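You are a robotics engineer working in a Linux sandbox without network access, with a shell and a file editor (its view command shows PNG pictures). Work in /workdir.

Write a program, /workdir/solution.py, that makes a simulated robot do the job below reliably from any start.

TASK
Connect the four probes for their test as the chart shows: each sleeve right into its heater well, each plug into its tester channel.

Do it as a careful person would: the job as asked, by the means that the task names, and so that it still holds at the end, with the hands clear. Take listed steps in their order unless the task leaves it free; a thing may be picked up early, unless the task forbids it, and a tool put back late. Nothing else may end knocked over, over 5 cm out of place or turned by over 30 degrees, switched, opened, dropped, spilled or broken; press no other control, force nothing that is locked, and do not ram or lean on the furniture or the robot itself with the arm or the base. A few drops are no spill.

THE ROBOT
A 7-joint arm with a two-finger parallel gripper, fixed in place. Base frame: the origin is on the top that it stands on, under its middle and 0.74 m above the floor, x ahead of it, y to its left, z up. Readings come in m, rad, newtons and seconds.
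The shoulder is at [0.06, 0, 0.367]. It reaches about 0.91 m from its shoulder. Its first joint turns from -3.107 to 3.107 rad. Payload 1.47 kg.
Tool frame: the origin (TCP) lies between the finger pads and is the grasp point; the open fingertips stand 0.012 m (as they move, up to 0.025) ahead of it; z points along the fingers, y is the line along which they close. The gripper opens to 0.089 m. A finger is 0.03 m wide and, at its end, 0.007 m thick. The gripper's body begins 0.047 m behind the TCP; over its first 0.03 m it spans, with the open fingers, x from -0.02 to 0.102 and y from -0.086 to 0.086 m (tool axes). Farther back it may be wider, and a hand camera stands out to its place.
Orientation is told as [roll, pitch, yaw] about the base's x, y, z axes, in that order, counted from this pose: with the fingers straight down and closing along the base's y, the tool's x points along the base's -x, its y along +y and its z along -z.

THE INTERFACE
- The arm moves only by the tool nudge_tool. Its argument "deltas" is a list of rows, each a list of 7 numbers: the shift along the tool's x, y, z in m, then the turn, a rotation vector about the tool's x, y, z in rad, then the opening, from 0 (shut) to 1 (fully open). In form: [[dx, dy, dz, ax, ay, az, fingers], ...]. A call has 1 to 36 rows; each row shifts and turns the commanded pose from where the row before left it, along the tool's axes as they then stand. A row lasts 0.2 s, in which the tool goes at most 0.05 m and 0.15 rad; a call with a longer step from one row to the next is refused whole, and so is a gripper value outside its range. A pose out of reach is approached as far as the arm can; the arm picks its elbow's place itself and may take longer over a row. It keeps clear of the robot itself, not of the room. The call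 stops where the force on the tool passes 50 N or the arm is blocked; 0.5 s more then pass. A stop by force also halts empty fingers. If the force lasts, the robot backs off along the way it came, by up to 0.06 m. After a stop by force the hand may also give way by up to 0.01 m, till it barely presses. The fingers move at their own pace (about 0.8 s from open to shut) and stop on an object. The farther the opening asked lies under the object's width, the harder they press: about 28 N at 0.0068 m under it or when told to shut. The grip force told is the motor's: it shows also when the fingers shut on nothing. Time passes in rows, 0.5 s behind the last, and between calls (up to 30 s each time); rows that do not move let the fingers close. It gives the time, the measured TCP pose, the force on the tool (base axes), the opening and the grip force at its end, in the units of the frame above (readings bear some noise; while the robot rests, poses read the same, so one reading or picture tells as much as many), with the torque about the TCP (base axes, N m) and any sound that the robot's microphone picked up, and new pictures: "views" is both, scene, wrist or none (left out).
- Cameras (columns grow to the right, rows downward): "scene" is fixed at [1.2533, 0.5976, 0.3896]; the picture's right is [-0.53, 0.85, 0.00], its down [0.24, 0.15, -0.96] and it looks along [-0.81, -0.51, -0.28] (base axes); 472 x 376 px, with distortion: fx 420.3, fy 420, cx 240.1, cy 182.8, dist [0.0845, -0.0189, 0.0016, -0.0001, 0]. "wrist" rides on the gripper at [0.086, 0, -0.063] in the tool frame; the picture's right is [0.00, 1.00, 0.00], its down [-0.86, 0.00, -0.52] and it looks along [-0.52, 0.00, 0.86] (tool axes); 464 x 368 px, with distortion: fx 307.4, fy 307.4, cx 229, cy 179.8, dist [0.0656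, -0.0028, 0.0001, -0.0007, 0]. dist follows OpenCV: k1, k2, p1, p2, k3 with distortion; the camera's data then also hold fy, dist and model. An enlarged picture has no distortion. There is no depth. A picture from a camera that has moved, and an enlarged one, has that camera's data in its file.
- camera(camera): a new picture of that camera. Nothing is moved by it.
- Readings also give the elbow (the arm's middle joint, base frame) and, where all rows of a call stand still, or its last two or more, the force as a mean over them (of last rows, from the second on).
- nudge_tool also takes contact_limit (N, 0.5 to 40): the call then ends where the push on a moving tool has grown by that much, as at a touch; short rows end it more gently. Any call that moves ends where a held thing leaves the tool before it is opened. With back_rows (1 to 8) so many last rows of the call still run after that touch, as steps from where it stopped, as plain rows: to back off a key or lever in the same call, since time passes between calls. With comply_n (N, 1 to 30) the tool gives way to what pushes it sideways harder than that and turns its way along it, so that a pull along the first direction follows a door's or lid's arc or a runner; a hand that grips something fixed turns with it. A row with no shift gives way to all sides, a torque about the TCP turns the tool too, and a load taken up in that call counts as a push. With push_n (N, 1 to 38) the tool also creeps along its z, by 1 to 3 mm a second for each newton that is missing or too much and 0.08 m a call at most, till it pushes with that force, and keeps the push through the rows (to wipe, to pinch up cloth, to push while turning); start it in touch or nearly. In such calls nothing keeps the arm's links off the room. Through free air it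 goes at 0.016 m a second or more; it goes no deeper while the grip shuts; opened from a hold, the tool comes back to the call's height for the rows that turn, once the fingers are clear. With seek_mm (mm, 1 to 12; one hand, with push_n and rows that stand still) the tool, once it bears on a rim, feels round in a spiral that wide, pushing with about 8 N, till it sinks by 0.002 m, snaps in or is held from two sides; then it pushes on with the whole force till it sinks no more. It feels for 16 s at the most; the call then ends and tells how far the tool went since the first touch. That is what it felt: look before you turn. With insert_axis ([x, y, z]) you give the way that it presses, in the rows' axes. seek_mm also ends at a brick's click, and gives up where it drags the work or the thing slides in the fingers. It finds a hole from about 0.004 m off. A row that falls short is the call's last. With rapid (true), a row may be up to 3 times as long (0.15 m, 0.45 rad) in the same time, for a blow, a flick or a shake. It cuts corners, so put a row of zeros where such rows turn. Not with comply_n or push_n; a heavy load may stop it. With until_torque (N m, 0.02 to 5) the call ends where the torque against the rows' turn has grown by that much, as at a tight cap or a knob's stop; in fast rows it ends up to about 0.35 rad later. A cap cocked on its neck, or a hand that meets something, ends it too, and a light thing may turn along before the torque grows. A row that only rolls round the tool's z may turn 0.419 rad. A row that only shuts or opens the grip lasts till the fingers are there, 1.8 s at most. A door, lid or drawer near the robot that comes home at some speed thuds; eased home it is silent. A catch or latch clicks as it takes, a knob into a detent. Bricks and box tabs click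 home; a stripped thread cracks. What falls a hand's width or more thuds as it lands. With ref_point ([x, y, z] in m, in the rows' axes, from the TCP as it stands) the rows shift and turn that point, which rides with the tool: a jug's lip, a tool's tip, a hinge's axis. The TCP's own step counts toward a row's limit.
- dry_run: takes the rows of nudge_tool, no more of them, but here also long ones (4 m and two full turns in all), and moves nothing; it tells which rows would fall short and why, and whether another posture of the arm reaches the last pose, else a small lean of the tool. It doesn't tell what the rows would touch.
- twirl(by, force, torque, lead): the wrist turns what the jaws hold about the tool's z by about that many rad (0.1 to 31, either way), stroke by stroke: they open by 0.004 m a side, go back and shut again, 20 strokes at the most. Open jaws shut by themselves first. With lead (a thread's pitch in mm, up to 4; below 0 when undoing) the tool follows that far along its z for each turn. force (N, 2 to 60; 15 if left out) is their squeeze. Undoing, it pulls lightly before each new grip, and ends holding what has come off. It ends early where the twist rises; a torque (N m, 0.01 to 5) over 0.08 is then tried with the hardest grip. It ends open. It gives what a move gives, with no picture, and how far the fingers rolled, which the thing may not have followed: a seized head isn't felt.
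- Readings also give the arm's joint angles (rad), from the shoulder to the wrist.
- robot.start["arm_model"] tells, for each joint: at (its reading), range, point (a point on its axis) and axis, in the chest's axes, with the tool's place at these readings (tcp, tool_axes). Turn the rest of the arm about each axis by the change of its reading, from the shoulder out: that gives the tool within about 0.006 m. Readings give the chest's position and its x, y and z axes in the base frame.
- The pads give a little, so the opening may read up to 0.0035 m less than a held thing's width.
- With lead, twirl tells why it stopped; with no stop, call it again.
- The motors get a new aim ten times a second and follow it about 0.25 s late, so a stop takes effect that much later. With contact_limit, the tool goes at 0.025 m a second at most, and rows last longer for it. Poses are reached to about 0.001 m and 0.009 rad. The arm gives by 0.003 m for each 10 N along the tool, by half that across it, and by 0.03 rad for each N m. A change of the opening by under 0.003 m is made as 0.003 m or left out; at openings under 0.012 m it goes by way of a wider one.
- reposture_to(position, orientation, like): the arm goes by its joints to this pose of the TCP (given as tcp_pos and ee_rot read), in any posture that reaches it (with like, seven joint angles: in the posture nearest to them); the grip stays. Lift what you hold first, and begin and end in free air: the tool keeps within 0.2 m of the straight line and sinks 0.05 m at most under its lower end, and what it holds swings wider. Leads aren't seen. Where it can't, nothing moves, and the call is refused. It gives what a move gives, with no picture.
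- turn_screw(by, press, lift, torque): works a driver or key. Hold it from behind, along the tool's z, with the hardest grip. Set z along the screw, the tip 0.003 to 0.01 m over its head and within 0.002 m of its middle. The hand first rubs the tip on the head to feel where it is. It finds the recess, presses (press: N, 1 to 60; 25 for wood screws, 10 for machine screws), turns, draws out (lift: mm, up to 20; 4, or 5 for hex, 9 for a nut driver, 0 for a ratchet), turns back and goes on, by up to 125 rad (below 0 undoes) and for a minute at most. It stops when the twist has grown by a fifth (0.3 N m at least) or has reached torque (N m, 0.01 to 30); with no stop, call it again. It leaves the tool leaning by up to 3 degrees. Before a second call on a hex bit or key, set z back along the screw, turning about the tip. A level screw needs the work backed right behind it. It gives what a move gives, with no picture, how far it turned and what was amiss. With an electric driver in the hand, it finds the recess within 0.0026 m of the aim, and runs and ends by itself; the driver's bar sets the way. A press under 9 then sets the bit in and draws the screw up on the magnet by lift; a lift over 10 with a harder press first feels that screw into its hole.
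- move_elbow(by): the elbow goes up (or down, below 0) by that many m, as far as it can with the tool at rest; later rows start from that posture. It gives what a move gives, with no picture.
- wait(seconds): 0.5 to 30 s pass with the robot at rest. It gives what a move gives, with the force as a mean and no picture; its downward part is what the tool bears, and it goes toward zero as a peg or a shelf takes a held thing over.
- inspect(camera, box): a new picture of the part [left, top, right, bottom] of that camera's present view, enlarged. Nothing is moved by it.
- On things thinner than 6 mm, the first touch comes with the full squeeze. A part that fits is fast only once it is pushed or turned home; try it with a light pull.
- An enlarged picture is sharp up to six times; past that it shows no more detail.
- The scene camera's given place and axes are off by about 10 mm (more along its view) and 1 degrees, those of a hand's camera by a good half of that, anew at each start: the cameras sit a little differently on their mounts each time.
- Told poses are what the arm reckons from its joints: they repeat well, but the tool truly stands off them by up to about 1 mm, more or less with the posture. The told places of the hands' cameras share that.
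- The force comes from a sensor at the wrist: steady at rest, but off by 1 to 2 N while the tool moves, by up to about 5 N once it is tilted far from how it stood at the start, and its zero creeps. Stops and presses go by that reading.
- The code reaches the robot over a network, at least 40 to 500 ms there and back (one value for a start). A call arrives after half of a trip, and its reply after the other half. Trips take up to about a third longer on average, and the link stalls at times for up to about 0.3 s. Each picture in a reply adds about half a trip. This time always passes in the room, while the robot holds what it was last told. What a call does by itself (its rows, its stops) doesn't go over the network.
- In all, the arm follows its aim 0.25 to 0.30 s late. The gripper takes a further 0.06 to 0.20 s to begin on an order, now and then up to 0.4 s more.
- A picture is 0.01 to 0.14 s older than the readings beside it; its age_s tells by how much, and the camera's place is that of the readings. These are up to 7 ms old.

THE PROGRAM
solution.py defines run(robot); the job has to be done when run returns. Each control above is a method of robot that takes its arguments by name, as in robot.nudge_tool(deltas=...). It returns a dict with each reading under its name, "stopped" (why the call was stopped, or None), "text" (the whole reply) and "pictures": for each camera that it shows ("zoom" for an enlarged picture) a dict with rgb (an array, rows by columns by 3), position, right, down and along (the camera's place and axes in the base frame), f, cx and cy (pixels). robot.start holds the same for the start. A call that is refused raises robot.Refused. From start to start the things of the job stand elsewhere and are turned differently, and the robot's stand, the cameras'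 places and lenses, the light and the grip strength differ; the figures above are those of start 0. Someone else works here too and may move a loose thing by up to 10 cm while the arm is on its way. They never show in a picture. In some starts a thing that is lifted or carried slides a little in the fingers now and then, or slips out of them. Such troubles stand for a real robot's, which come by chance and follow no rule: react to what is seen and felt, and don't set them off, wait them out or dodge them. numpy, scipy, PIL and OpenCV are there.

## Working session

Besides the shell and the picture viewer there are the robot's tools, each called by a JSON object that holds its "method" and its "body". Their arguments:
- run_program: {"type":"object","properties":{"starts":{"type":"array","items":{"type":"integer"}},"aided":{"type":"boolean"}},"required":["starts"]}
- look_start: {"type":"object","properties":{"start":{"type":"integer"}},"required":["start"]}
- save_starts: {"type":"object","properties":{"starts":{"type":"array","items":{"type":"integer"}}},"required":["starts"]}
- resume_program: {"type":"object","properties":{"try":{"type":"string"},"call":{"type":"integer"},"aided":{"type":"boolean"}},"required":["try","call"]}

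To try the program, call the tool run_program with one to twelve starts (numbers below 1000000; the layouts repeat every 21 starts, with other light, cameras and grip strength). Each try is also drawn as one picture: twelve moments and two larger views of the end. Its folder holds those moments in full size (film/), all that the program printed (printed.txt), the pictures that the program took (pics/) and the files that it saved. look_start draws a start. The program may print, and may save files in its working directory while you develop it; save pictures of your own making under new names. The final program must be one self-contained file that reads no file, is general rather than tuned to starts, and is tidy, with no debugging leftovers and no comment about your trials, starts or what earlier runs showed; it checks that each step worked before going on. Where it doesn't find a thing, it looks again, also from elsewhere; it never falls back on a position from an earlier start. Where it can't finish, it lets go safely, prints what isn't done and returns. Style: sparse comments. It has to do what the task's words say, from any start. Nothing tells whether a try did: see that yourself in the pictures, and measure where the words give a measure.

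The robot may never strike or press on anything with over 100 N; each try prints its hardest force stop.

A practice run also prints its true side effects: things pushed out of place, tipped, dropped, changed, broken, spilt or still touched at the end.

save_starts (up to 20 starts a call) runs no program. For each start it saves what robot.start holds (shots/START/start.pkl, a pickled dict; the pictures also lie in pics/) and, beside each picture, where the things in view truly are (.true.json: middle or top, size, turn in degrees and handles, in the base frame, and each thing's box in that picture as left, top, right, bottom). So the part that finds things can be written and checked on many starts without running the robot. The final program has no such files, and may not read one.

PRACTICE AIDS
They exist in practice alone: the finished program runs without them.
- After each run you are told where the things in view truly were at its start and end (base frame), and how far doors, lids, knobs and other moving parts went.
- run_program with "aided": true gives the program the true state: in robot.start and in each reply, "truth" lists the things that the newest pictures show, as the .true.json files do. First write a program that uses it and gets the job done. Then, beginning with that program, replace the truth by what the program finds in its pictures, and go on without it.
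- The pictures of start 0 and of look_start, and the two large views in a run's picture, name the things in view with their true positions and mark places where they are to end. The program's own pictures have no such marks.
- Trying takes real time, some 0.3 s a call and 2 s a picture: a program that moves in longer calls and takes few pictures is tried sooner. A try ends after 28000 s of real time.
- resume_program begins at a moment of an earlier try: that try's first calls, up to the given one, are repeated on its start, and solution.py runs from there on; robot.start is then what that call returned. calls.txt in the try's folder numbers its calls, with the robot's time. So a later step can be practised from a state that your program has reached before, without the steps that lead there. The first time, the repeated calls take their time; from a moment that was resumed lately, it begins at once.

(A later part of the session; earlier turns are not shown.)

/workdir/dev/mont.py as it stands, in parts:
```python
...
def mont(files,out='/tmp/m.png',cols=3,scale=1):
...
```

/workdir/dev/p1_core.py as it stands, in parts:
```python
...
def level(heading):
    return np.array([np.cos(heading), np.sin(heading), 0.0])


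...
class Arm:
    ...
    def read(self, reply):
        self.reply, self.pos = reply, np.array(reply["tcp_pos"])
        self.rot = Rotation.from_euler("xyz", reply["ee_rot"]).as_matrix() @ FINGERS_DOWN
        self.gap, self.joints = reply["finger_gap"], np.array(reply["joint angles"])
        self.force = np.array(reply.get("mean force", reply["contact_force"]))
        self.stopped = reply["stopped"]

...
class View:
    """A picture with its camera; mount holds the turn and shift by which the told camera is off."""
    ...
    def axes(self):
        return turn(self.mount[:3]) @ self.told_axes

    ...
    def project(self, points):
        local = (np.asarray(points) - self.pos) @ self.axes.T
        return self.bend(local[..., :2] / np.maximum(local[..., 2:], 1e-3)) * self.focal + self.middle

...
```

View /tmp/m.png

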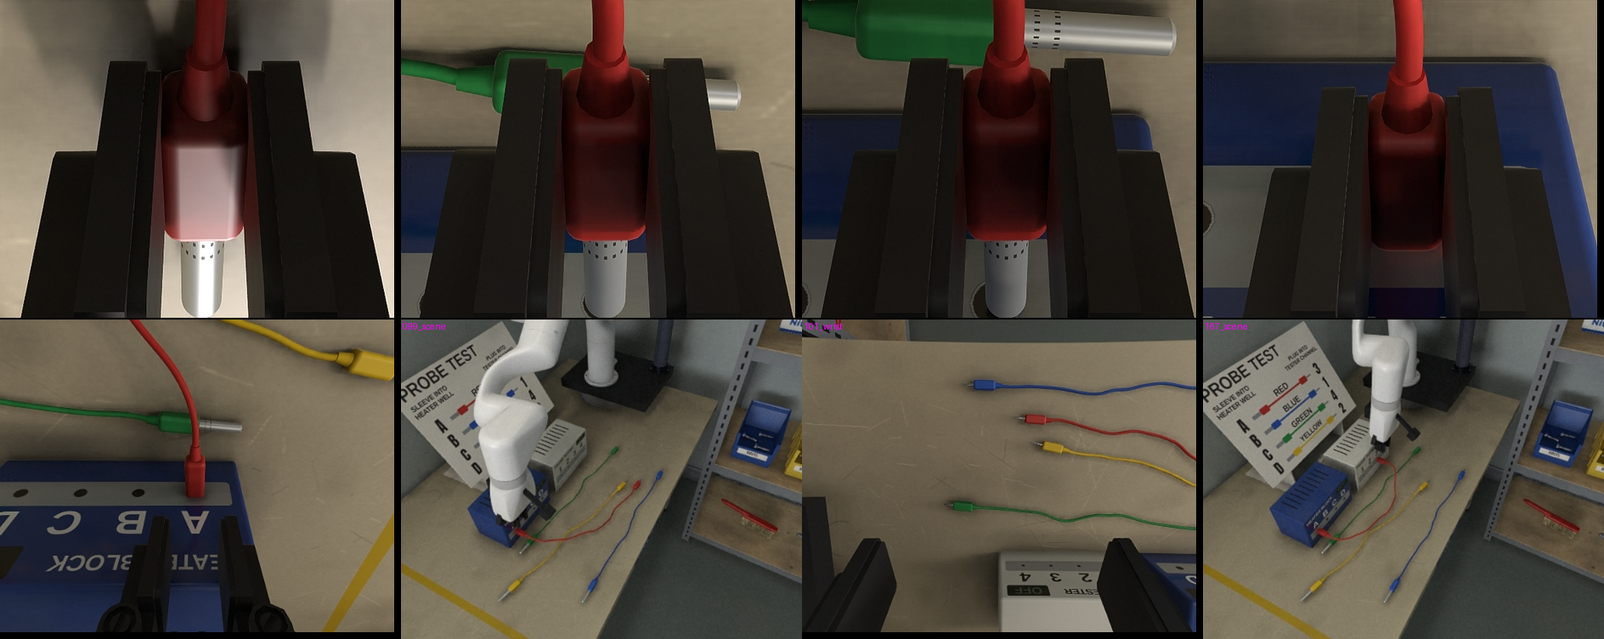

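```bash
cd /workdir; ls; ls dev; cat dev/p1_core.py
```

```text
dev
pics
runs
shots
solution.py
start0
base.py
cam.py
dbg.py
mont.py
p1_core.py
p2_boxes.py
p3_probes.py
setup_quick.py
show.py
"""Connects four probes between a heater block and a tester, as their chart shows."""
import itertools

import cv2
import numpy as np
from scipy import ndimage
from scipy.optimize import least_squares
from scipy.spatial import cKDTree
from scipy.spatial.transform import Rotation

deg = np.radians
UP = np.array([0.0, 0.0, 1.0])
FINGERS_DOWN = np.diag([-1.0, 1.0, -1.0])
FULL_GAP = 0.089
HOLE_PITCH, HOLE_Z = 0.04, 0.045


class Failed(Exception):
    pass


def unit(v):
    return v / np.linalg.norm(v)


def wrap(angle):
    return (angle + np.pi) % (2 * np.pi) - np.pi


def level(heading):
    return np.array([np.cos(heading), np.sin(heading), 0.0])


def turn(vector):
    return cv2.Rodrigues(np.asarray(vector, float))[0]


def turn_of(matrix):
    return Rotation.from_matrix(matrix).as_rotvec()


def attitude(heading, lean=0.0, roll=0.0):
    """Tool axes: the camera looks toward heading, the hand leans back by lean and to the right by roll."""
    return turn([0, 0, heading]) @ turn([roll, 0, 0]) @ turn([0, -lean, 0]) @ FINGERS_DOWN


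def at_height(point, z):
    return np.array([point[0], point[1], z])


class Chain:
    """Kinematics of the arm."""

    def __init__(self, start):
        model, chest = start["arm_model"], np.array(start["chest position"])
        self.zero, self.range = np.array(model["at"]), np.array(model["range"])
        self.points, self.axes = np.array(model["point"]) + chest, np.array(model["axis"])
        self.tcp, self.frame = np.array(model["tcp"]) + chest, np.array(model["tool_axes"]).T

    def forward(self, joints):
        rot, shift, points, axes = np.eye(3), np.zeros(3), [], []
        for point, axis, angle in zip(self.points, self.axes, joints - self.zero):
            points.append(rot @ point + shift)
            axes.append(rot @ axis)
            rot = rot @ turn(axis * angle)
            shift = points[-1] - rot @ point
        tcp, axes = rot @ self.tcp + shift, np.array(axes)
        return tcp, rot @ self.frame, np.vstack([np.cross(axes, tcp - np.array(points)).T, axes.T])

    def solve(self, pos, rot, swing=0.0):
        """Joint angles with the elbow up, or None where the pose is not comfortably reached."""
        bearing = np.arctan2(pos[1] - self.points[0, 1], pos[0] - self.points[0, 0])
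        heading = np.arctan2(-rot[0, 1], rot[1, 1])
        joints = np.array([bearing, 0.5, swing, 2.0, 0.0, 0.8, wrap(bearing - np.pi - heading)])
        free = [0, 1, 3, 4, 5, 6]
        for _ in range(25):
            tcp, frame, jac = self.forward(joints)
            error = np.r_[pos - tcp, cv2.Rodrigues(rot @ frame.T)[0].ravel()]
            if np.abs(error).max() < 5e-4:
                inside = (joints > self.range[:, 0] + 0.06) & (joints < self.range[:, 1] - 0.06)
                return joints if inside.all() and joints[3] > 0.62 else None
            jac = jac[:, free]
            step = np.linalg.solve(jac.T @ jac + 1e-4 * np.eye(6), jac.T @ error)
            joints[free] += step * min(1.0, 0.5 / np.abs(step).max())
        return None


class Arm:
    """Absolute moves on top of the relative rows."""

    def __init__(self, robot):
        self.robot, self.chain = robot, Chain(robot.start)
        self.read(robot.start)
        self.aim, self.aim_rot, self.opening = self.pos, self.rot, self.gap

    def read(self, reply):
        self.reply, self.pos = reply, np.array(reply["tcp_pos"])
        self.rot = Rotation.from_euler("xyz", reply["ee_rot"]).as_matrix() @ FINGERS_DOWN
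        self.gap, self.joints = reply["finger_gap"], np.array(reply["joint angles"])
        self.force = np.array(reply.get("mean force", reply["contact_force"]))
        self.stopped = reply["stopped"]

    def rows(self, pos, rot, step):
        shift, spin = pos - self.aim, turn_of(self.aim_rot.T @ rot)
        count = int(max(1, np.ceil(np.linalg.norm(shift) / step), np.ceil(np.linalg.norm(spin) / 0.13)))
        fingers = min(1.0, self.opening / FULL_GAP)
        frames = [self.aim_rot @ turn(spin * i / count) for i in range(count)]
        return [[float(v) for v in (*(frame.T @ shift / count), *(spin / count), fingers)] for frame in frames]

    def move(self, pos=None, rot=None, opening=None, step=0.04, rest=0, **options):
        """Goes straight to a pose; tells whether it got there."""
        pos = self.aim if pos is None else np.array(pos, float)
        rot = self.aim_rot if rot is None else rot
        self.opening = self.opening if opening is None else opening
        rows = self.rows(pos, rot, step)
        rows += [[0.0] * 6 + rows[-1][6:]] * rest
        for i in range(0, len(rows), 36):
            self.read(self.robot.nudge_tool(deltas=rows[i:i + 36], **options))
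            if self.stopped:
                break
        there = (not self.stopped and np.linalg.norm(self.pos - pos) < 0.004
                 and np.linalg.norm(turn_of(self.rot @ rot.T)) < 0.03)
        self.aim, self.aim_rot = (pos, rot) if there else (self.pos, self.rot)
        return there

    def repose(self, pos, rot):
        """Goes through free air to a pose, in the posture with the elbow up."""
        joints = self.chain.solve(pos, rot)
        if joints is None:
            return False
        angles = Rotation.from_matrix(rot @ FINGERS_DOWN).as_euler("xyz")
        try:
            self.read(self.robot.reposture_to(position=[float(v) for v in pos], orientation=angles.tolist(),
                                              like=joints.tolist()))
        except self.robot.Refused:
            return False
        self.aim, self.aim_rot = self.pos, self.rot
        return np.linalg.norm(self.pos - pos) < 0.01


class View:
    """A picture with its camera; mount holds the turn and shift by which the told camera is off."""

    def __init__(self, picture, mount):
        self.rgb, self.mount = np.ascontiguousarray(picture["rgb"]), mount
        self.height, self.width = self.rgb.shape[:2]
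        self.told_pos = np.array(picture["position"], float)
        u, _, v = np.linalg.svd(np.array([picture["right"], picture["down"], picture["along"]], float))
        self.told_axes = u @ v
        self.focal = np.array([picture["f"], picture.get("fy", picture["f"])])
        self.middle = np.array([picture["cx"], picture["cy"]])
        self.dist = np.array(picture.get("dist", np.zeros(5)), float)

    @property
    def pos(self):
        return self.told_pos + self.mount[3:] @ self.told_axes

    @property
    def axes(self):
        return turn(self.mount[:3]) @ self.told_axes

    def bend(self, xy):
        k1, k2, p1, p2, k3 = self.dist
        x, y = xy[..., 0], xy[..., 1]
        r2 = np.minimum(x * x + y * y, 2.0)
        gain = 1 + r2 * (k1 + r2 * (k2 + r2 * k3))
        return np.stack([x * gain + 2 * p1 * x * y + p2 * (r2 + 2 * x * x),
                         y * gain + p1 * (r2 + 2 * y * y) + 2 * p2 * x * y], -1)

    def project(self, points):
        local = (np.asarray(points) - self.pos) @ self.axes.T
        return self.bend(local[..., :2] / np.maximum(local[..., 2:], 1e-3)) * self.focal + self.middle

    def rays(self, pixels):
        bent = (np.asarray(pixels, float) - self.middle) / self.focal
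        xy = bent
        for _ in range(6):
            xy = xy + bent - self.bend(xy)
        return np.concatenate([xy, np.ones_like(xy[..., :1])], -1) @ self.axes

    def on_plane(self, pixels, point, normal=UP):
        rays = self.rays(pixels)
        return self.pos + rays * (((point - self.pos) @ normal) / (rays @ normal))[..., None]

    def scale(self, point):
        return self.focal[0] / ((point - self.pos) @ self.axes[2])

    def inside(self, pixels, margin=0):
        return ((pixels >= margin) & (pixels <= [self.width - 1 - margin, self.height - 1 - margin])).all(-1)

    def sample(self, points, image=None):
        return lookup(self.rgb if image is None else image, self.project(points))


def lookup(image, pixels):
    grid = np.asarray(pixels, np.float32)
    flat = grid if grid.ndim == 3 else grid.reshape(1, -1, 2)
    values = cv2.remap(image, flat[..., 0], flat[..., 1], cv2.INTER_LINEAR, borderMode=cv2.BORDER_CONSTANT)
    return values.reshape(grid.shape[:-1] + image.shape[2:])


class Eye:
    """The wrist camera."""

    def __init__(self, robot, arm):
        self.robot, self.arm, self.mount = robot, arm, np.zeros(6)
        self.plain = View(robot.start["pictures"]["wrist"], self.mount)
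        self.offset = arm.rot.T @ (self.plain.told_pos - arm.pos)
        self.tilt = self.plain.told_axes @ arm.rot

    def foresee(self, pos, rot):
        """The camera as it would stand with the tool at that pose."""
        self.plain.told_pos, self.plain.told_axes = pos + rot @ self.offset, self.tilt @ rot.T
        return self.plain

    def tool_for(self, rot, target, distance, row=0.0):
        """Tool position that shows target at that distance, row radians below the picture's middle."""
        axes = self.tilt @ rot.T
        return target - distance * (np.cos(row) * axes[2] + np.sin(row) * axes[1]) - rot @ self.offset

    def look(self, points=None, margin=10):
        """A picture, enlarged around the points if there are any."""
        if points is None:
            return View(self.robot.camera(camera="wrist")["pictures"]["wrist"], self.mount)
        plain = self.foresee(self.arm.pos, self.arm.rot)
        pixels, size = plain.project(points).reshape(-1, 2), np.array([plain.width, plain.height])
        low, high = pixels.min(0) - margin, pixels.max(0) + margin
        span = size * np.clip(((high - low) / size).max(), 1 / 6, 1)
        if span[0] > 0.85 * size[0]:
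            return self.look()
        corner = np.clip((low + high - span) / 2, 0, size - span)
        box = [int(round(v)) for v in (*corner, *(corner + span))]
        return View(self.robot.inspect(camera="wrist", box=box)["pictures"]["zoom"], self.mount)
```

```bash
cd /workdir; cat dev/p2_boxes.py; cat dev/p3_probes.py; cat dev/dbg.py dev/setup_quick.py dev/mont.py dev/show.py
```

```text
class Box:
    """The heater or the tester: the middle of its row of holes and the heading into them."""

    def __init__(self, middle, heading):
        self.middle, self.heading = np.array(middle, float), heading

    @property
    def inward(self):
        return level(self.heading)

    @property
    def right(self):
        return level(self.heading - np.pi / 2)

    @property
    def holes(self):
        return self.middle + np.outer(np.arange(4) - 1.5, self.right) * HOLE_PITCH


def dark_spots(view, diameter):
    """Middles of round dark spots up to about that many pixels across."""
    grey = cv2.GaussianBlur(view.rgb.astype(np.float32).mean(2), (0, 0), 0.7)
    size = int(diameter * 1.5) // 2 * 2 + 5
    ground = cv2.morphologyEx(grey, cv2.MORPH_CLOSE, cv2.getStructuringElement(cv2.MORPH_ELLIPSE, (size, size)))
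    depth = 1 - grey / np.maximum(ground, 12)
    count, labels, stats, _ = cv2.connectedComponentsWithStats((depth > 0.25).astype(np.uint8))
    spots = []
    for i in range(1, count):
        x, y, w, h, area = stats[i]
        if area < 3 or max(w, h) > size or area < 0.5 * w * h or max(w, h) > 3 * min(w, h):
            continue
        if x < 2 or y < 2 or x + w > view.width - 2 or y + h > view.height - 2:
            continue
        window = np.s_[y - 1:y + h + 1, x - 1:x + w + 1]
        peak = depth[window][labels[window] == i].max()
        weight = np.clip(depth[window] / peak - 0.3, 0, 0.4)
        row, col = ndimage.center_of_mass(weight)
        spots.append((x - 1 + col, y - 1 + row))
    return np.array(spots).reshape(-1, 2)


def find_boxes(view):
    """Rows of four holes in a picture: {kind of probe end: (box, pixels of its holes)}."""
    middle = view.on_plane([view.width / 2, view.height / 2], HOLE_Z * UP)
    pixels = dark_spots(view, 0.011 * abs(view.scale(middle)))
    pixels = pixels[view.rays(pixels)[:, 2] < -0.15]
    found, best = {}, {}
    if len(pixels) < 4:
        return found
    points = view.on_plane(pixels, HOLE_Z * UP)
    tree = cKDTree(points)
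    for i, j in tree.query_pairs(3 * HOLE_PITCH * 1.09):
        if np.linalg.norm(points[j] - points[i]) < 3 * HOLE_PITCH * 0.91:
            continue
        if np.cross(points[j] - points[i], points[i] - view.pos)[2] < 0:
            i, j = j, i
        miss, row = tree.query(np.linspace(points[i], points[j], 4))
        if miss.max() > 0.0015:
            continue
        along = points[j] - points[i]
        box = Box(points[row].mean(0), np.arctan2(along[1], along[0]) + np.pi / 2)
        between = box.middle + np.outer([-1, 0, 1], box.right) * HOLE_PITCH
        strip = view.sample(np.vstack([between + dz * UP for dz in (-0.006, 0, 0.006)])).astype(float)
        body = np.median(view.sample(between - 0.024 * UP), 0) + 4.0
        grey, holes = strip.mean(1), lookup(view.rgb, pixels[row]).mean(1)
        tint = (body[2] / body[0]) / ((np.median(strip[:, 2]) + 4) / (np.median(strip[:, 0]) + 4))
        flaw = np.ptp(grey) / grey.mean()
        if flaw > 0.5 or holes.max() > 0.8 * np.median(grey) or (tint < 1.6 and body.mean() < 1.1 * grey.mean()):
            continue
        kind = "sleeve" if tint > 1.6 else "plug"
        if flaw + miss.max() * 300 < best.get(kind, np.inf):
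            found[kind], best[kind] = (box, pixels[row]), flaw + miss.max() * 300
    return found


def calibrate(boxes, sightings, mount):
    """Fits both boxes and the camera's mount to sightings (view, kind, pixels); gives the rms miss in m."""
    kinds = list(boxes)

    def misses(values):
        mount[:] = values[:6]
        for i, kind in enumerate(kinds):
            x, y, boxes[kind].heading = values[7 + 3 * i:10 + 3 * i]
            boxes[kind].middle = np.array([x, y, values[6]])
        return np.concatenate([((view.project(boxes[kind].holes) - pixels) / view.scale(boxes[kind].middle)).ravel()
                               for view, kind, pixels in sightings])

    def residuals(values):
        return np.r_[misses(values) / 0.0005, values[:3] / 0.015, values[3:6] / 0.008, (values[6] - HOLE_Z) / 0.0003]

    first = np.r_[mount, HOLE_Z, np.ravel([[*boxes[k].middle[:2], boxes[k].heading] for k in kinds])]
    fit = least_squares(residuals, first, loss="soft_l1", x_scale=0.01)
    return np.sqrt(np.mean(misses(fit.x) ** 2))


COLOURS = ("red", "blue", "green", "yellow")
HANDLE_LENGTH, HANDLE_HALF, HANDLE_ROUND, RELIEF = 0.030, 0.0065, 0.0025, 0.009
METAL_LENGTH = {"sleeve": 0.032, "plug": 0.014}
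METAL_RADIUS = {"sleeve": 0.00375, "plug": 0.00175}


def tints(rgb, blur=0.7):
    """How strongly each pixel shows each probe colour, in the order of COLOURS; over 1 counts."""
    r, g, b = np.moveaxis(cv2.GaussianBlur(rgb.astype(np.float32), (0, 0), blur), -1, 0)

    def lead(high, low):
        return (high - low) / (high + low + 14)

    return np.stack([lead(r, np.maximum(g, b)) / 0.2, lead(b, np.maximum(r, g)) / 0.11,
                     lead(g, np.maximum(r, b)) / 0.11,
                     np.minimum(lead(np.minimum(r, g), b) / 0.32, 2 + 10 * lead(r, g))], -1).astype(np.float32)


def handle_distance(points):
    """Signed distance to a handle whose front face is at the origin and whose metal points along x."""
    q = np.abs(points + [HANDLE_LENGTH / 2, 0, 0]) - [HANDLE_LENGTH / 2, HANDLE_HALF, HANDLE_HALF] + HANDLE_ROUND
    block = np.linalg.norm(np.maximum(q, 0), axis=-1) + np.minimum(q.max(-1), 0) - HANDLE_ROUND
    back = -points[..., 0] - HANDLE_LENGTH
    radius = np.interp(back, [0, RELIEF, RELIEF + 0.0005], [0.0039, 0.0027, 0.002])
    return np.minimum(block, np.maximum(np.hypot(points[..., 1], points[..., 2]) - radius, -back - 0.005))


def ray_gaps(origin, rays, front, frame):
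    """How far each ray passes from a handle, and where along the handle it does."""
    origin, rays = (origin - front) @ frame, rays @ frame
    depth = ([-HANDLE_LENGTH / 2, 0, 0] - origin) @ rays.T
    points = origin + rays[:, None] * (depth[:, None] + np.arange(-0.026, 0.0201, 0.001))[..., None]
    gaps = handle_distance(points)
    nearest = np.arange(len(rays)), gaps.argmin(1)
    return gaps[nearest], points[nearest][:, 0]


def outline(view, colour):
    """Unit rays through the edges of what shows that colour."""
    mask = (tints(view.rgb)[..., COLOURS.index(colour)] > 1).astype(np.uint8)
    found = cv2.findContours(mask, cv2.RETR_EXTERNAL, cv2.CHAIN_APPROX_NONE)[0]
    pixels = np.vstack([c[:, 0] for c in found if len(c) > 20] + [np.zeros((0, 2))])
    rays = view.rays(pixels[view.inside(pixels, 2)][::2])
    return rays / np.linalg.norm(rays, axis=1, keepdims=True)


def frame_of(heading, pitch=0.0):
    return turn([0, 0, heading]) @ turn([0, -pitch, 0])


def fit_handle(views, colour, front, heading):
    """Refines a lying handle's place: (front, heading, pitch, share of its outline that was matched)."""
    edges = [(view.pos, outline(view, colour), 0.5 / view.scale(front)) for view in views]
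    pose = np.r_[front, heading, 0.0]
    for reach, softness in ((0.006, 0.001), (0.003, 0.0004), (0.0015, 0.0002)):
        near = []
        for origin, rays, rim in edges:
            gaps, along = ray_gaps(origin, rays, pose[:3], frame_of(*pose[3:]))
            near.append((origin, rays[(np.abs(gaps) < reach) & (along > -HANDLE_LENGTH - RELIEF)], rim))
        if sum(len(rays) for _, rays, _ in near) < 20:
            return front, heading, 0.0, 0.0

        def misses(p):
            return np.concatenate([ray_gaps(o, rays, p[:3], frame_of(*p[3:]))[0] + rim for o, rays, rim in near])

        def residuals(p):
            miss = misses(p) / softness
            miss = np.sign(miss) * np.sqrt(np.log1p(miss ** 2)) * np.sqrt(60 / len(miss))
            return np.r_[miss, (p[2] - HANDLE_HALF) / 0.002, p[4] / 0.06]

        pose = least_squares(residuals, pose, x_scale=[0.001] * 3 + [0.05] * 2, max_nfev=12).x
    wanted = sum(0.075 * view.scale(front) / 2 for view in views)
    return pose[:3], pose[3], pose[4], (np.abs(misses(pose)) < 0.0005).sum() / wanted


import pickle, sys
np.set_printoptions(precision=4, suppress=True, linewidth=200)
LOG = open("log.txt", "w")
def say(*a):
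    print(*a, file=LOG, flush=True)
def keep(v, arm, **k):
    return dict(P=dict(rgb=v.rgb, position=v.told_pos, right=v.told_axes[0], down=v.told_axes[1], along=v.told_axes[2], f=v.focal[0], fy=v.focal[1], cx=v.middle[0], cy=v.middle[1], dist=v.dist), p=arm.pos, R=arm.rot, q=arm.joints, gap=arm.gap, mount=v.mount.copy(), **k)

def quick_setup(robot):
    arm=Arm(robot); eye=Eye(robot,arm)
    arm.move([arm.pos[0],max(arm.pos[1],0.1),0.38])
    arm.repose(np.array([0.5,0.25,0.33]),attitude(deg(-90)))
    boxes={}
    for p,l in (([0.5,0.25,0.33],0),([0.55,0.28,0.2],15),([0.42,0.28,0.2],15)):
        arm.move(p,attitude(deg(-90),deg(l))); v=eye.look()
        boxes.update({k:b for k,(b,_) in find_boxes(v).items()})
        if len(boxes)==2: break
    S=[]
    for k,b in boxes.items():
        for h,l,d in ((-35,10,0.24),(35,10,0.24),(0,-8,0.3),(0,30,0.24),(0,10,0.17)):
            R=attitude(b.heading+deg(h),deg(l)); p=eye.tool_for(R,b.middle,d,deg(5))
            if arm.chain.solve(p,R) is None: continue
            arm.move(p,R,rest=1); v=eye.look(b.holes,20); f=find_boxes(v)
            if k in f: S.append((v,k,f[k][1]))
    say('rms',calibrate(boxes,S,eye.mount),eye.mount,[(b.middle,b.heading) for b in boxes.values()])
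    return arm,eye,boxes
import sys
from PIL import Image, ImageDraw
def mont(files,out='/tmp/m.png',cols=3,scale=1):
    ims=[Image.open(f).convert('RGB') if isinstance(f,str) else Image.fromarray(f) for f in files]
    W=max(i.width for i in ims);H=max(i.height for i in ims)
    rows=(len(ims)+cols-1)//cols
    o=Image.new('RGB',(W*cols,H*rows))
    for k,i in enumerate(ims):
        o.paste(i,(k%cols*W,k//cols*H))
        if isinstance(files[k],str): ImageDraw.Draw(o).text((k%cols*W+2,k//cols*H+2),files[k].split('/')[-1][:-4],fill=(255,0,255))
    if scale!=1:o=o.resize((int(o.width*scale),int(o.height*scale)),Image.LANCZOS)
    o.save(out)
if __name__=='__main__':
    mont(sys.argv[3:],cols=int(sys.argv[1]),scale=float(sys.argv[2]))
import pickle,sys,cv2,numpy as np
sys.path.insert(0,'/workdir/dev'); from mont import mont
L=pickle.load(open(sys.argv[1]+'/log.pkl','rb'))
if len(sys.argv)==2:
    print([(i,l.get('tag')) for i,l in enumerate(L)]); sys.exit()
ims=[]
for i in eval(sys.argv[2]):
    im=L[i]['P']['rgb'].copy(); cv2.putText(im,f"{i} {L[i].get('tag')}",(3,16),0,0.55,(255,0,255),1); ims.append(im)
mont(ims,cols=int(sys.argv[3]),scale=float(sys.argv[4]))
```

View /workdir/start0/pics/000_scene.png

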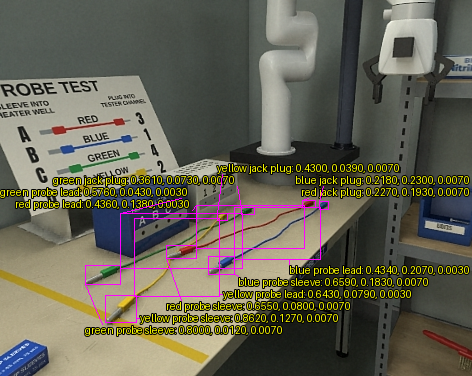

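```bash
cd /workdir; sed -n '/^def run/,$p' solution.py; ls runs; python3 - <<'E'
import pickle,sys
sys.path.insert(0,'dev'); from mont import mont
ims=[]
for s in (0,1,2,3):
    L=pickle.load(open(f'runs/007_start{s}/log.pkl','rb'))
    print(L[0].keys())
    ims+= [L[i]['P']['rgb'] for i in (1,2,6)]
mont(ims,cols=3)
E
```

```text
def run(robot):
    L=[]
    try: go(robot,L)
    finally: pickle.dump(L,open('log.pkl','wb'))
def extra(arm):
    return [l[:200] for l in arm.reply['text'].split('\n') if not l.startswith(('time','tcp','ee_','contact','mean','torque','finger','grip','joint','elbow','chest'))]
def go(robot,L):
    arm,eye,boxes=quick_setup(robot)
    T={t['name']:t for t in robot.start['truth']}
    for col,kind,idx in (('red','sleeve',0),('red','plug',2)):
        if kind=='plug':
            arm.move([0.35,0.25,0.3],attitude(deg(-90),deg(-20)),opening=0.089); o=robot.camera(camera='wrist'); T={t['name']:t for t in o['truth']}
        c=np.array(T[f"{col} {'probe sleeve' if kind=='sleeve' else 'jack plug'}"]['centre']); h=0 if kind=='sleeve' else np.pi
        front=at_height(c,0.0065)+level(h)*(-0.001 if kind=='sleeve' else 0.008)
        R=attitude(h,deg(-10)); p=eye.tool_for(R,front,0.2)
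        arm.move(at_height(arm.pos,0.16)); arm.move(p,R,opening=0.03,rest=1)
        v=eye.look(front+np.array([[.05,.02,0],[-.05,-.02,0]])); L.append(keep(v,arm,tag='top'))
        front,h,pitch,q=max((fit_handle([v],col,front,h+d) for d in (-0.4,0,0.4)),key=lambda r:r[3]); say(front,h,pitch,q)
        R=attitude(h,deg(10)); G=at_height(front-level(h)*0.023,0.029)
        arm.move(G+0.03*UP,R,rest=1); v2=eye.look(front+np.array([[.05,.02,0],[-.05,-.02,0]])); L.append(keep(v2,arm,tag='pre'))
        front,h,pitch,q=fit_handle([v,v2],col,front,h); say(front,h,pitch,q)
        front=v2.on_plane(v2.project(front),0.0065*UP)
        R=attitude(h,deg(10)); G=at_height(front-level(h)*0.023,0.029)
        arm.move(G,R,step=0.01); arm.move(opening=0,rest=3)
        span=lambda f,u: np.array([f+u*0.036,f-u*0.045])
        v=eye.look(span(front,level(h)),4); L.append(keep(v,arm,tag='grasp',front=front,h=h,pitch=pitch,kind=kind,col=col))
        tipc=v.axes@(front+level(h)*METAL_LENGTH[kind]-v.pos); axc=v.axes@level(h)
        tipt=arm.rot.T@(front+level(h)*METAL_LENGTH[kind]-arm.pos); say('tip in tool',tipt,arm.gap)
        b=boxes[kind]; hole=b.holes[idx]; R=attitude(b.heading,deg(10)); n=b.inward
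        arm.move(at_height(arm.pos,0.09)); arm.move(hole-n*0.05-R@tipt+0.02*UP,R)
        def shot(tag):
            f=arm.pos+arm.rot@tipt-n*METAL_LENGTH[kind]
            v=eye.look(span(f,n),4); L.append(keep(v,arm,tag=tag,hole=hole,kind=kind,col=col,n=n)); tip=v.pos+tipc@v.axes
            e=tip-hole; say(len(L)-1,tag,np.round(np.array([e@b.right,e[2],e@n])*1000,1),'ax',np.round(axc@v.axes,3)[[0,2]],'F',arm.force,arm.reply['time'],extra(arm) if tag in('seek','pull') else '')
            return e
        shot('carry')
        for dy,dz in ((0,0),(2,0),(0,2),(-1.5,-1.5),(0.01,0)):
            arm.move(hole-n*0.003-R@tipt,R,rest=1); e=shot('front')
            want=b.right*dy/1000+UP*dz/1000-n*0.003
            arm.move(arm.aim+want-e,rest=1); e=shot(f'off{dy},{dz}')
            A=arm.aim
            arm.move(push_n=20,seek_mm=4,insert_axis=[float(x) for x in R.T@n],rest=2); arm.aim,arm.aim_rot=arm.pos,arm.rot; e=shot('seek')
            if dy==0.01: break
            arm.move(arm.aim-n*0.008,step=0.001,contact_limit=4); shot('pull')
            arm.move(arm.aim-n*(e@n+0.003),step=0.004); say('back',arm.stopped,arm.force)
        arm.move(opening=0.022,rest=2); shot('open'); arm.move(arm.aim-n*0.004+UP*0.06); L.append(keep(eye.look(),arm,tag='done'))
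        robot.camera(camera='scene')
002_start2
004_start1
005_start1
006_start1
007_start0
007_start1
007_start10
007_start11
007_start2
007_start3
007_start4
007_start5
007_start6
007_start7
007_start8
007_start9
008_start10
008_start11
008_start6
009_start1
010_start1
dict_keys(['P', 'p', 'R', 'o'])
dict_keys(['P', 'p', 'R', 'o'])
dict_keys(['P', 'p', 'R', 'o'])
dict_keys(['P', 'p', 'R', 'o'])
```

View /tmp/m.png

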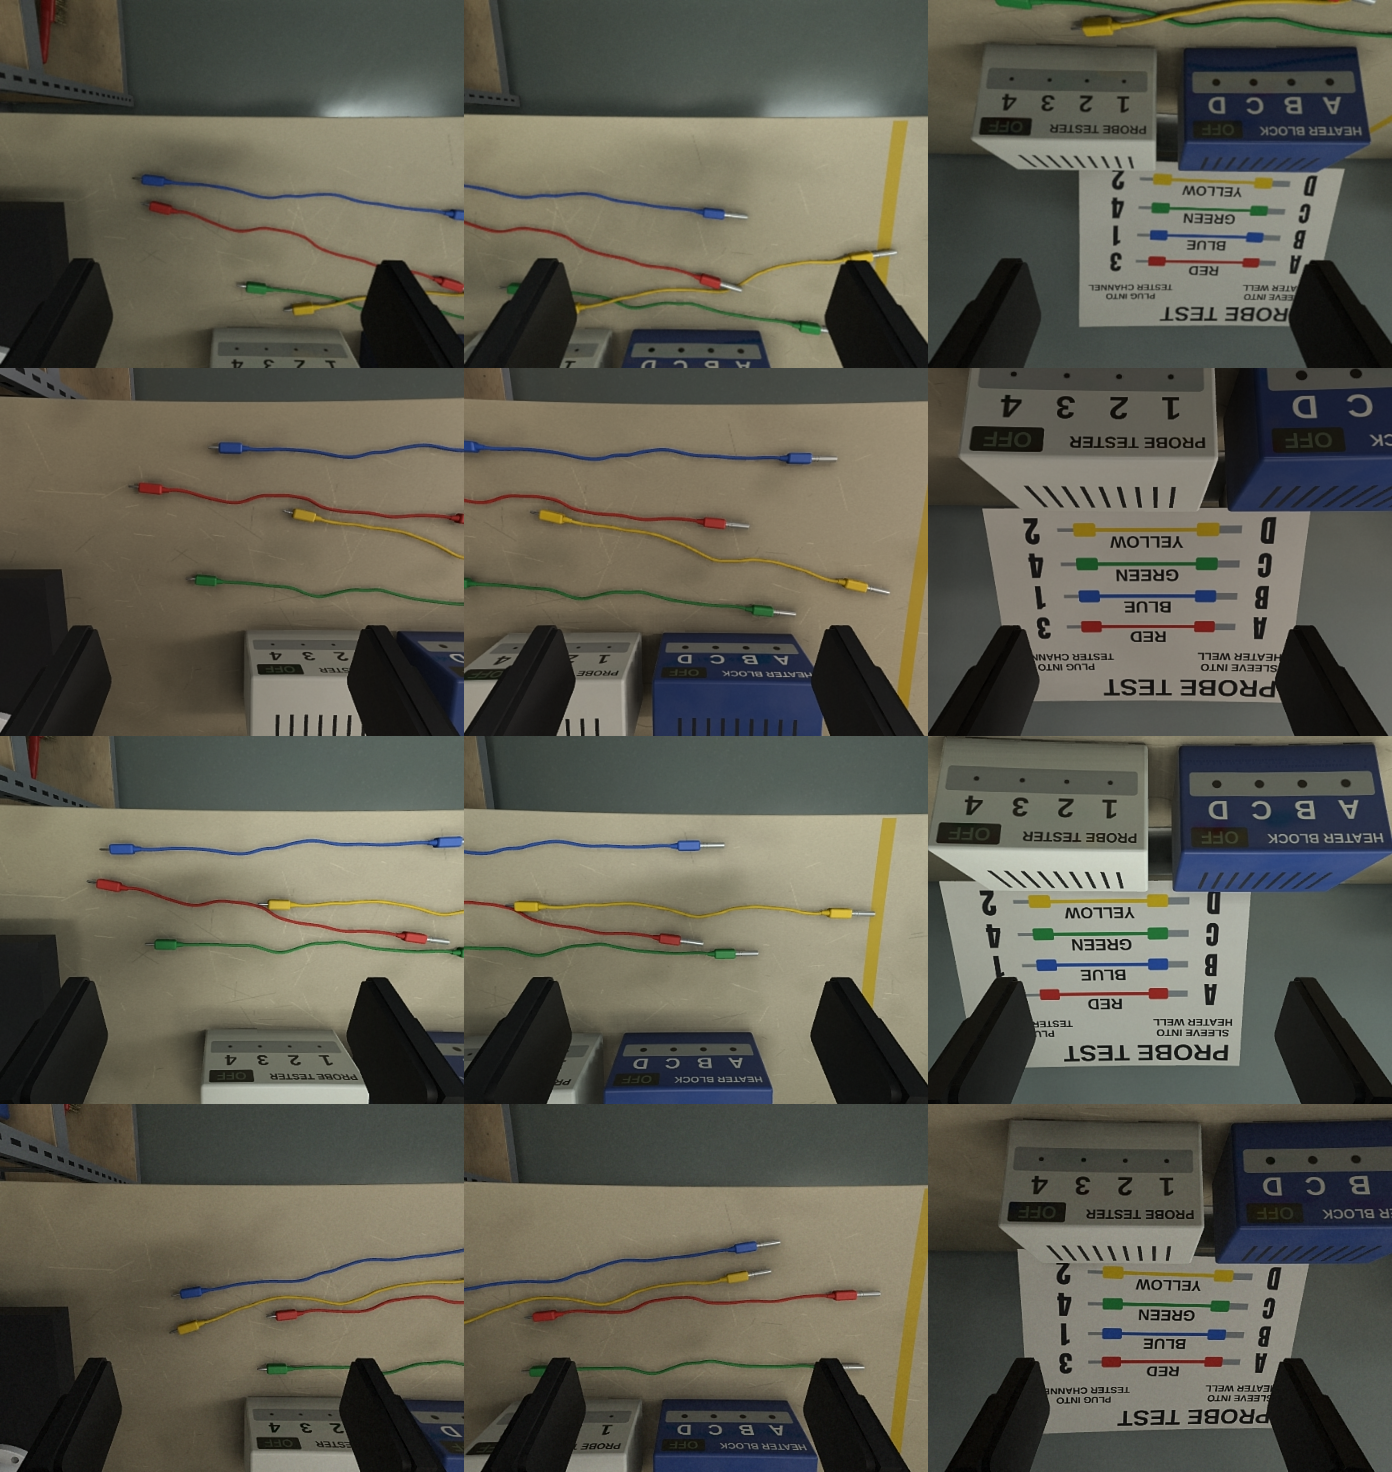

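```bash
cd /workdir; python3 dev/show.py runs/010_start1; python3 dev/show.py runs/009_start1; python3 - <<'E'
import pickle,sys
import numpy as np
exec(open('dev/p1_core.py').read())
L=pickle.load(open('runs/010_start1/log.pkl','rb'))
S=pickle.load(open('shots/1/start.pkl','rb'))
print(S['arm_model']['range'])
l=L[2]; v=View(l['P'],l['mount']); print(v.focal,v.middle,v.rgb.shape,l['mount'])
tip=l['front']+level(l['h'])*0.032
print(v.project(tip)); c=v.axes@(tip-v.pos); print(c, 180+307*c[1]/c[2])
for s in range(21):
    S=pickle.load(open(f'shots/{s}/start.pkl','rb')); P=S['pictures']['wrist']; print(s,P['rgb'].shape,round(P['f']),round(P['cy']),np.round(np.degrees(np.arctan((P['rgb'].shape[0]-P['cy'])/P['f'])),1), np.round(S['pictures']['scene']['position'],2), S['tcp_pos'])
E
python3 dev/show.py runs/010_start1 "[0,1,2,3,4,5,6,7,8]" 3 1
```

```text
[(0, 'top'), (1, 'pre'), (2, 'grasp'), (3, 'carry'), (4, 'front'), (5, 'off0,0'), (6, 'seek'), (7, 'pull'), (8, 'front'), (9, 'off2,0'), (10, 'seek'), (11, 'pull'), (12, 'front'), (13, 'off0,2'), (14, 'seek'), (15, 'pull'), (16, 'front'), (17, 'off-1.5,-1.5'), (18, 'seek'), (19, 'pull'), (20, 'front'), (21, 'off0.01,0'), (22, 'seek'), (23, 'open'), (24, 'done'), (25, 'top'), (26, 'pre'), (27, 'grasp'), (28, 'carry'), (29, 'front'), (30, 'off0,0'), (31, 'seek'), (32, 'pull'), (33, 'front'), (34, 'off2,0'), (35, 'seek'), (36, 'pull'), (37, 'front'), (38, 'off0,2'), (39, 'seek'), (40, 'pull'), (41, 'front'), (42, 'off-1.5,-1.5'), (43, 'seek'), (44, 'pull'), (45, 'front'), (46, 'off0.01,0'), (47, 'seek'), (48, 'open'), (49, 'done')]
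[(0, 'top'), (1, 'pre'), (2, 'grasp'), (3, 'carry'), (4, 'front'), (5, 'off0,0'), (6, 'pushed'), (7, 'pushed18'), (8, 'front'), (9, 'off1,0'), (10, 'pushed'), (11, 'front'), (12, 'off0,1'), (13, 'pushed'), (14, 'front'), (15, 'off-2,0'), (16, 'pushed'), (17, 'front'), (18, 'off0,-2'), (19, 'pushed'), (20, 'front'), (21, 'off3,0'), (22, 'pushed'), (23, 'front'), (24, 'off0,0'), (25, 'pushed'), (26, 'pushed18'), (27, 'open'), (28, 'done'), (29, 'top'), (30, 'pre'), (31, 'grasp'), (32, 'carry'), (33, 'front'), (34, 'off0,0'), (35, 'pushed'), (36, 'pushed18'), (37, 'front'), (38, 'off1,0'), (39, 'pushed'), (40, 'front'), (41, 'off0,1'), (42, 'pushed'), (43, 'front'), (44, 'off-2,0'), (45, 'pushed'), (46, 'front'), (47, 'off0,-2'), (48, 'pushed'), (49, 'front'), (50, 'off3,0'), (51, 'pushed'), (52, 'front'), (53, 'off0,0'), (54, 'pushed'), (55, 'pushed18'), (56, 'open'), (57, 'done')]
[[-3.05433, 3.05433], [-2.02458, 2.05949], [-3.05433, 3.05433], [-0.05236, 3.15905], [-3.05433, 3.05433], [-1.65806, 3.10669], [-3.05433, 3.05433]]
[974.6 974.6] [239.5 -89.3] (374, 464, 3) [ 0.00351924 -0.00137245  0.00050818 -0.00010195 -0.00241639 -0.00441315]
[230.39585998 346.93507518]
[-0.0014614   0.07002481  0.15644359] 317.41449628667647
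0 (368, 464, 3) 307 180 31.5 [1.25 0.6  0.39] [0.3232, 0.4223, 0.308]
1 (368, 464, 3) 307 180 31.5 [1.06 0.55 0.83] [0.4064, 0.3466, 0.3285]
2 (368, 464, 3) 307 180 31.5 [-0.06  0.79  0.53] [0.1755, 0.3581, 0.3938]
3 (368, 464, 3) 307 180 31.5 [0.97 0.53 0.85] [0.4123, 0.2927, 0.3728]
4 (368, 464, 3) 307 180 31.5 [1.07 0.41 0.81] [0.2915, 0.2902, 0.3059]
5 (368, 464, 3) 307 180 31.5 [1.12 0.55 0.69] [0.4184, 0.0876, 0.3641]
6 (368, 464, 3) 307 180 31.5 [1.36 0.97 0.61] [0.3963, 0.2384, 0.3401]
7 (368, 464, 3) 307 180 31.5 [1.42 0.83 0.43] [0.249, 0.3177, 0.3582]
8 (368, 464, 3) 307 180 31.5 [1.42 0.53 0.94] [0.3813, 0.0885, 0.3741]
9 (368, 464, 3) 307 180 31.5 [1.46 0.8  0.52] [0.4721, 0.2505, 0.3174]
10 (368, 464, 3) 307 180 31.5 [0.67 0.43 1.01] [0.4573, -0.0698, 0.3377]
11 (368, 464, 3) 307 180 31.5 [1.15 0.58 0.46] [0.3433, 0.137, 0.3724]
12 (368, 464, 3) 307 180 31.5 [1.01 0.71 0.77] [0.4586, 0.0566, 0.3291]
13 (368, 464, 3) 307 180 31.5 [-0.17  0.31  0.62] [0.3361, 0.1207, 0.3069]
14 (368, 464, 3) 307 180 31.5 [1.78 0.59 1.08] [0.4241, -0.1642, 0.3551]
15 (368, 464, 3) 307 180 31.5 [1.14 0.78 1.13] [0.3644, 0.39, 0.3992]
16 (368, 464, 3) 307 180 31.5 [-0.09  0.76  0.54] [0.3252, 0.3466, 0.304]
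17 (368, 464, 3) 307 180 31.5 [1.29 0.29 0.65] [0.3575, 0.3969, 0.3938]
18 (368, 464, 3) 307 180 31.5 [1.06 0.47 0.85] [0.1755, 0.4417, 0.301]
19 (368, 464, 3) 307 180 31.5 [1.06 0.39 0.85] [0.4529, -0.0959, 0.3263]
20 (368, 464, 3) 307 180 31.5 [-0.19  0.39  0.7 ] [0.4615, 0.0317, 0.3909]
```

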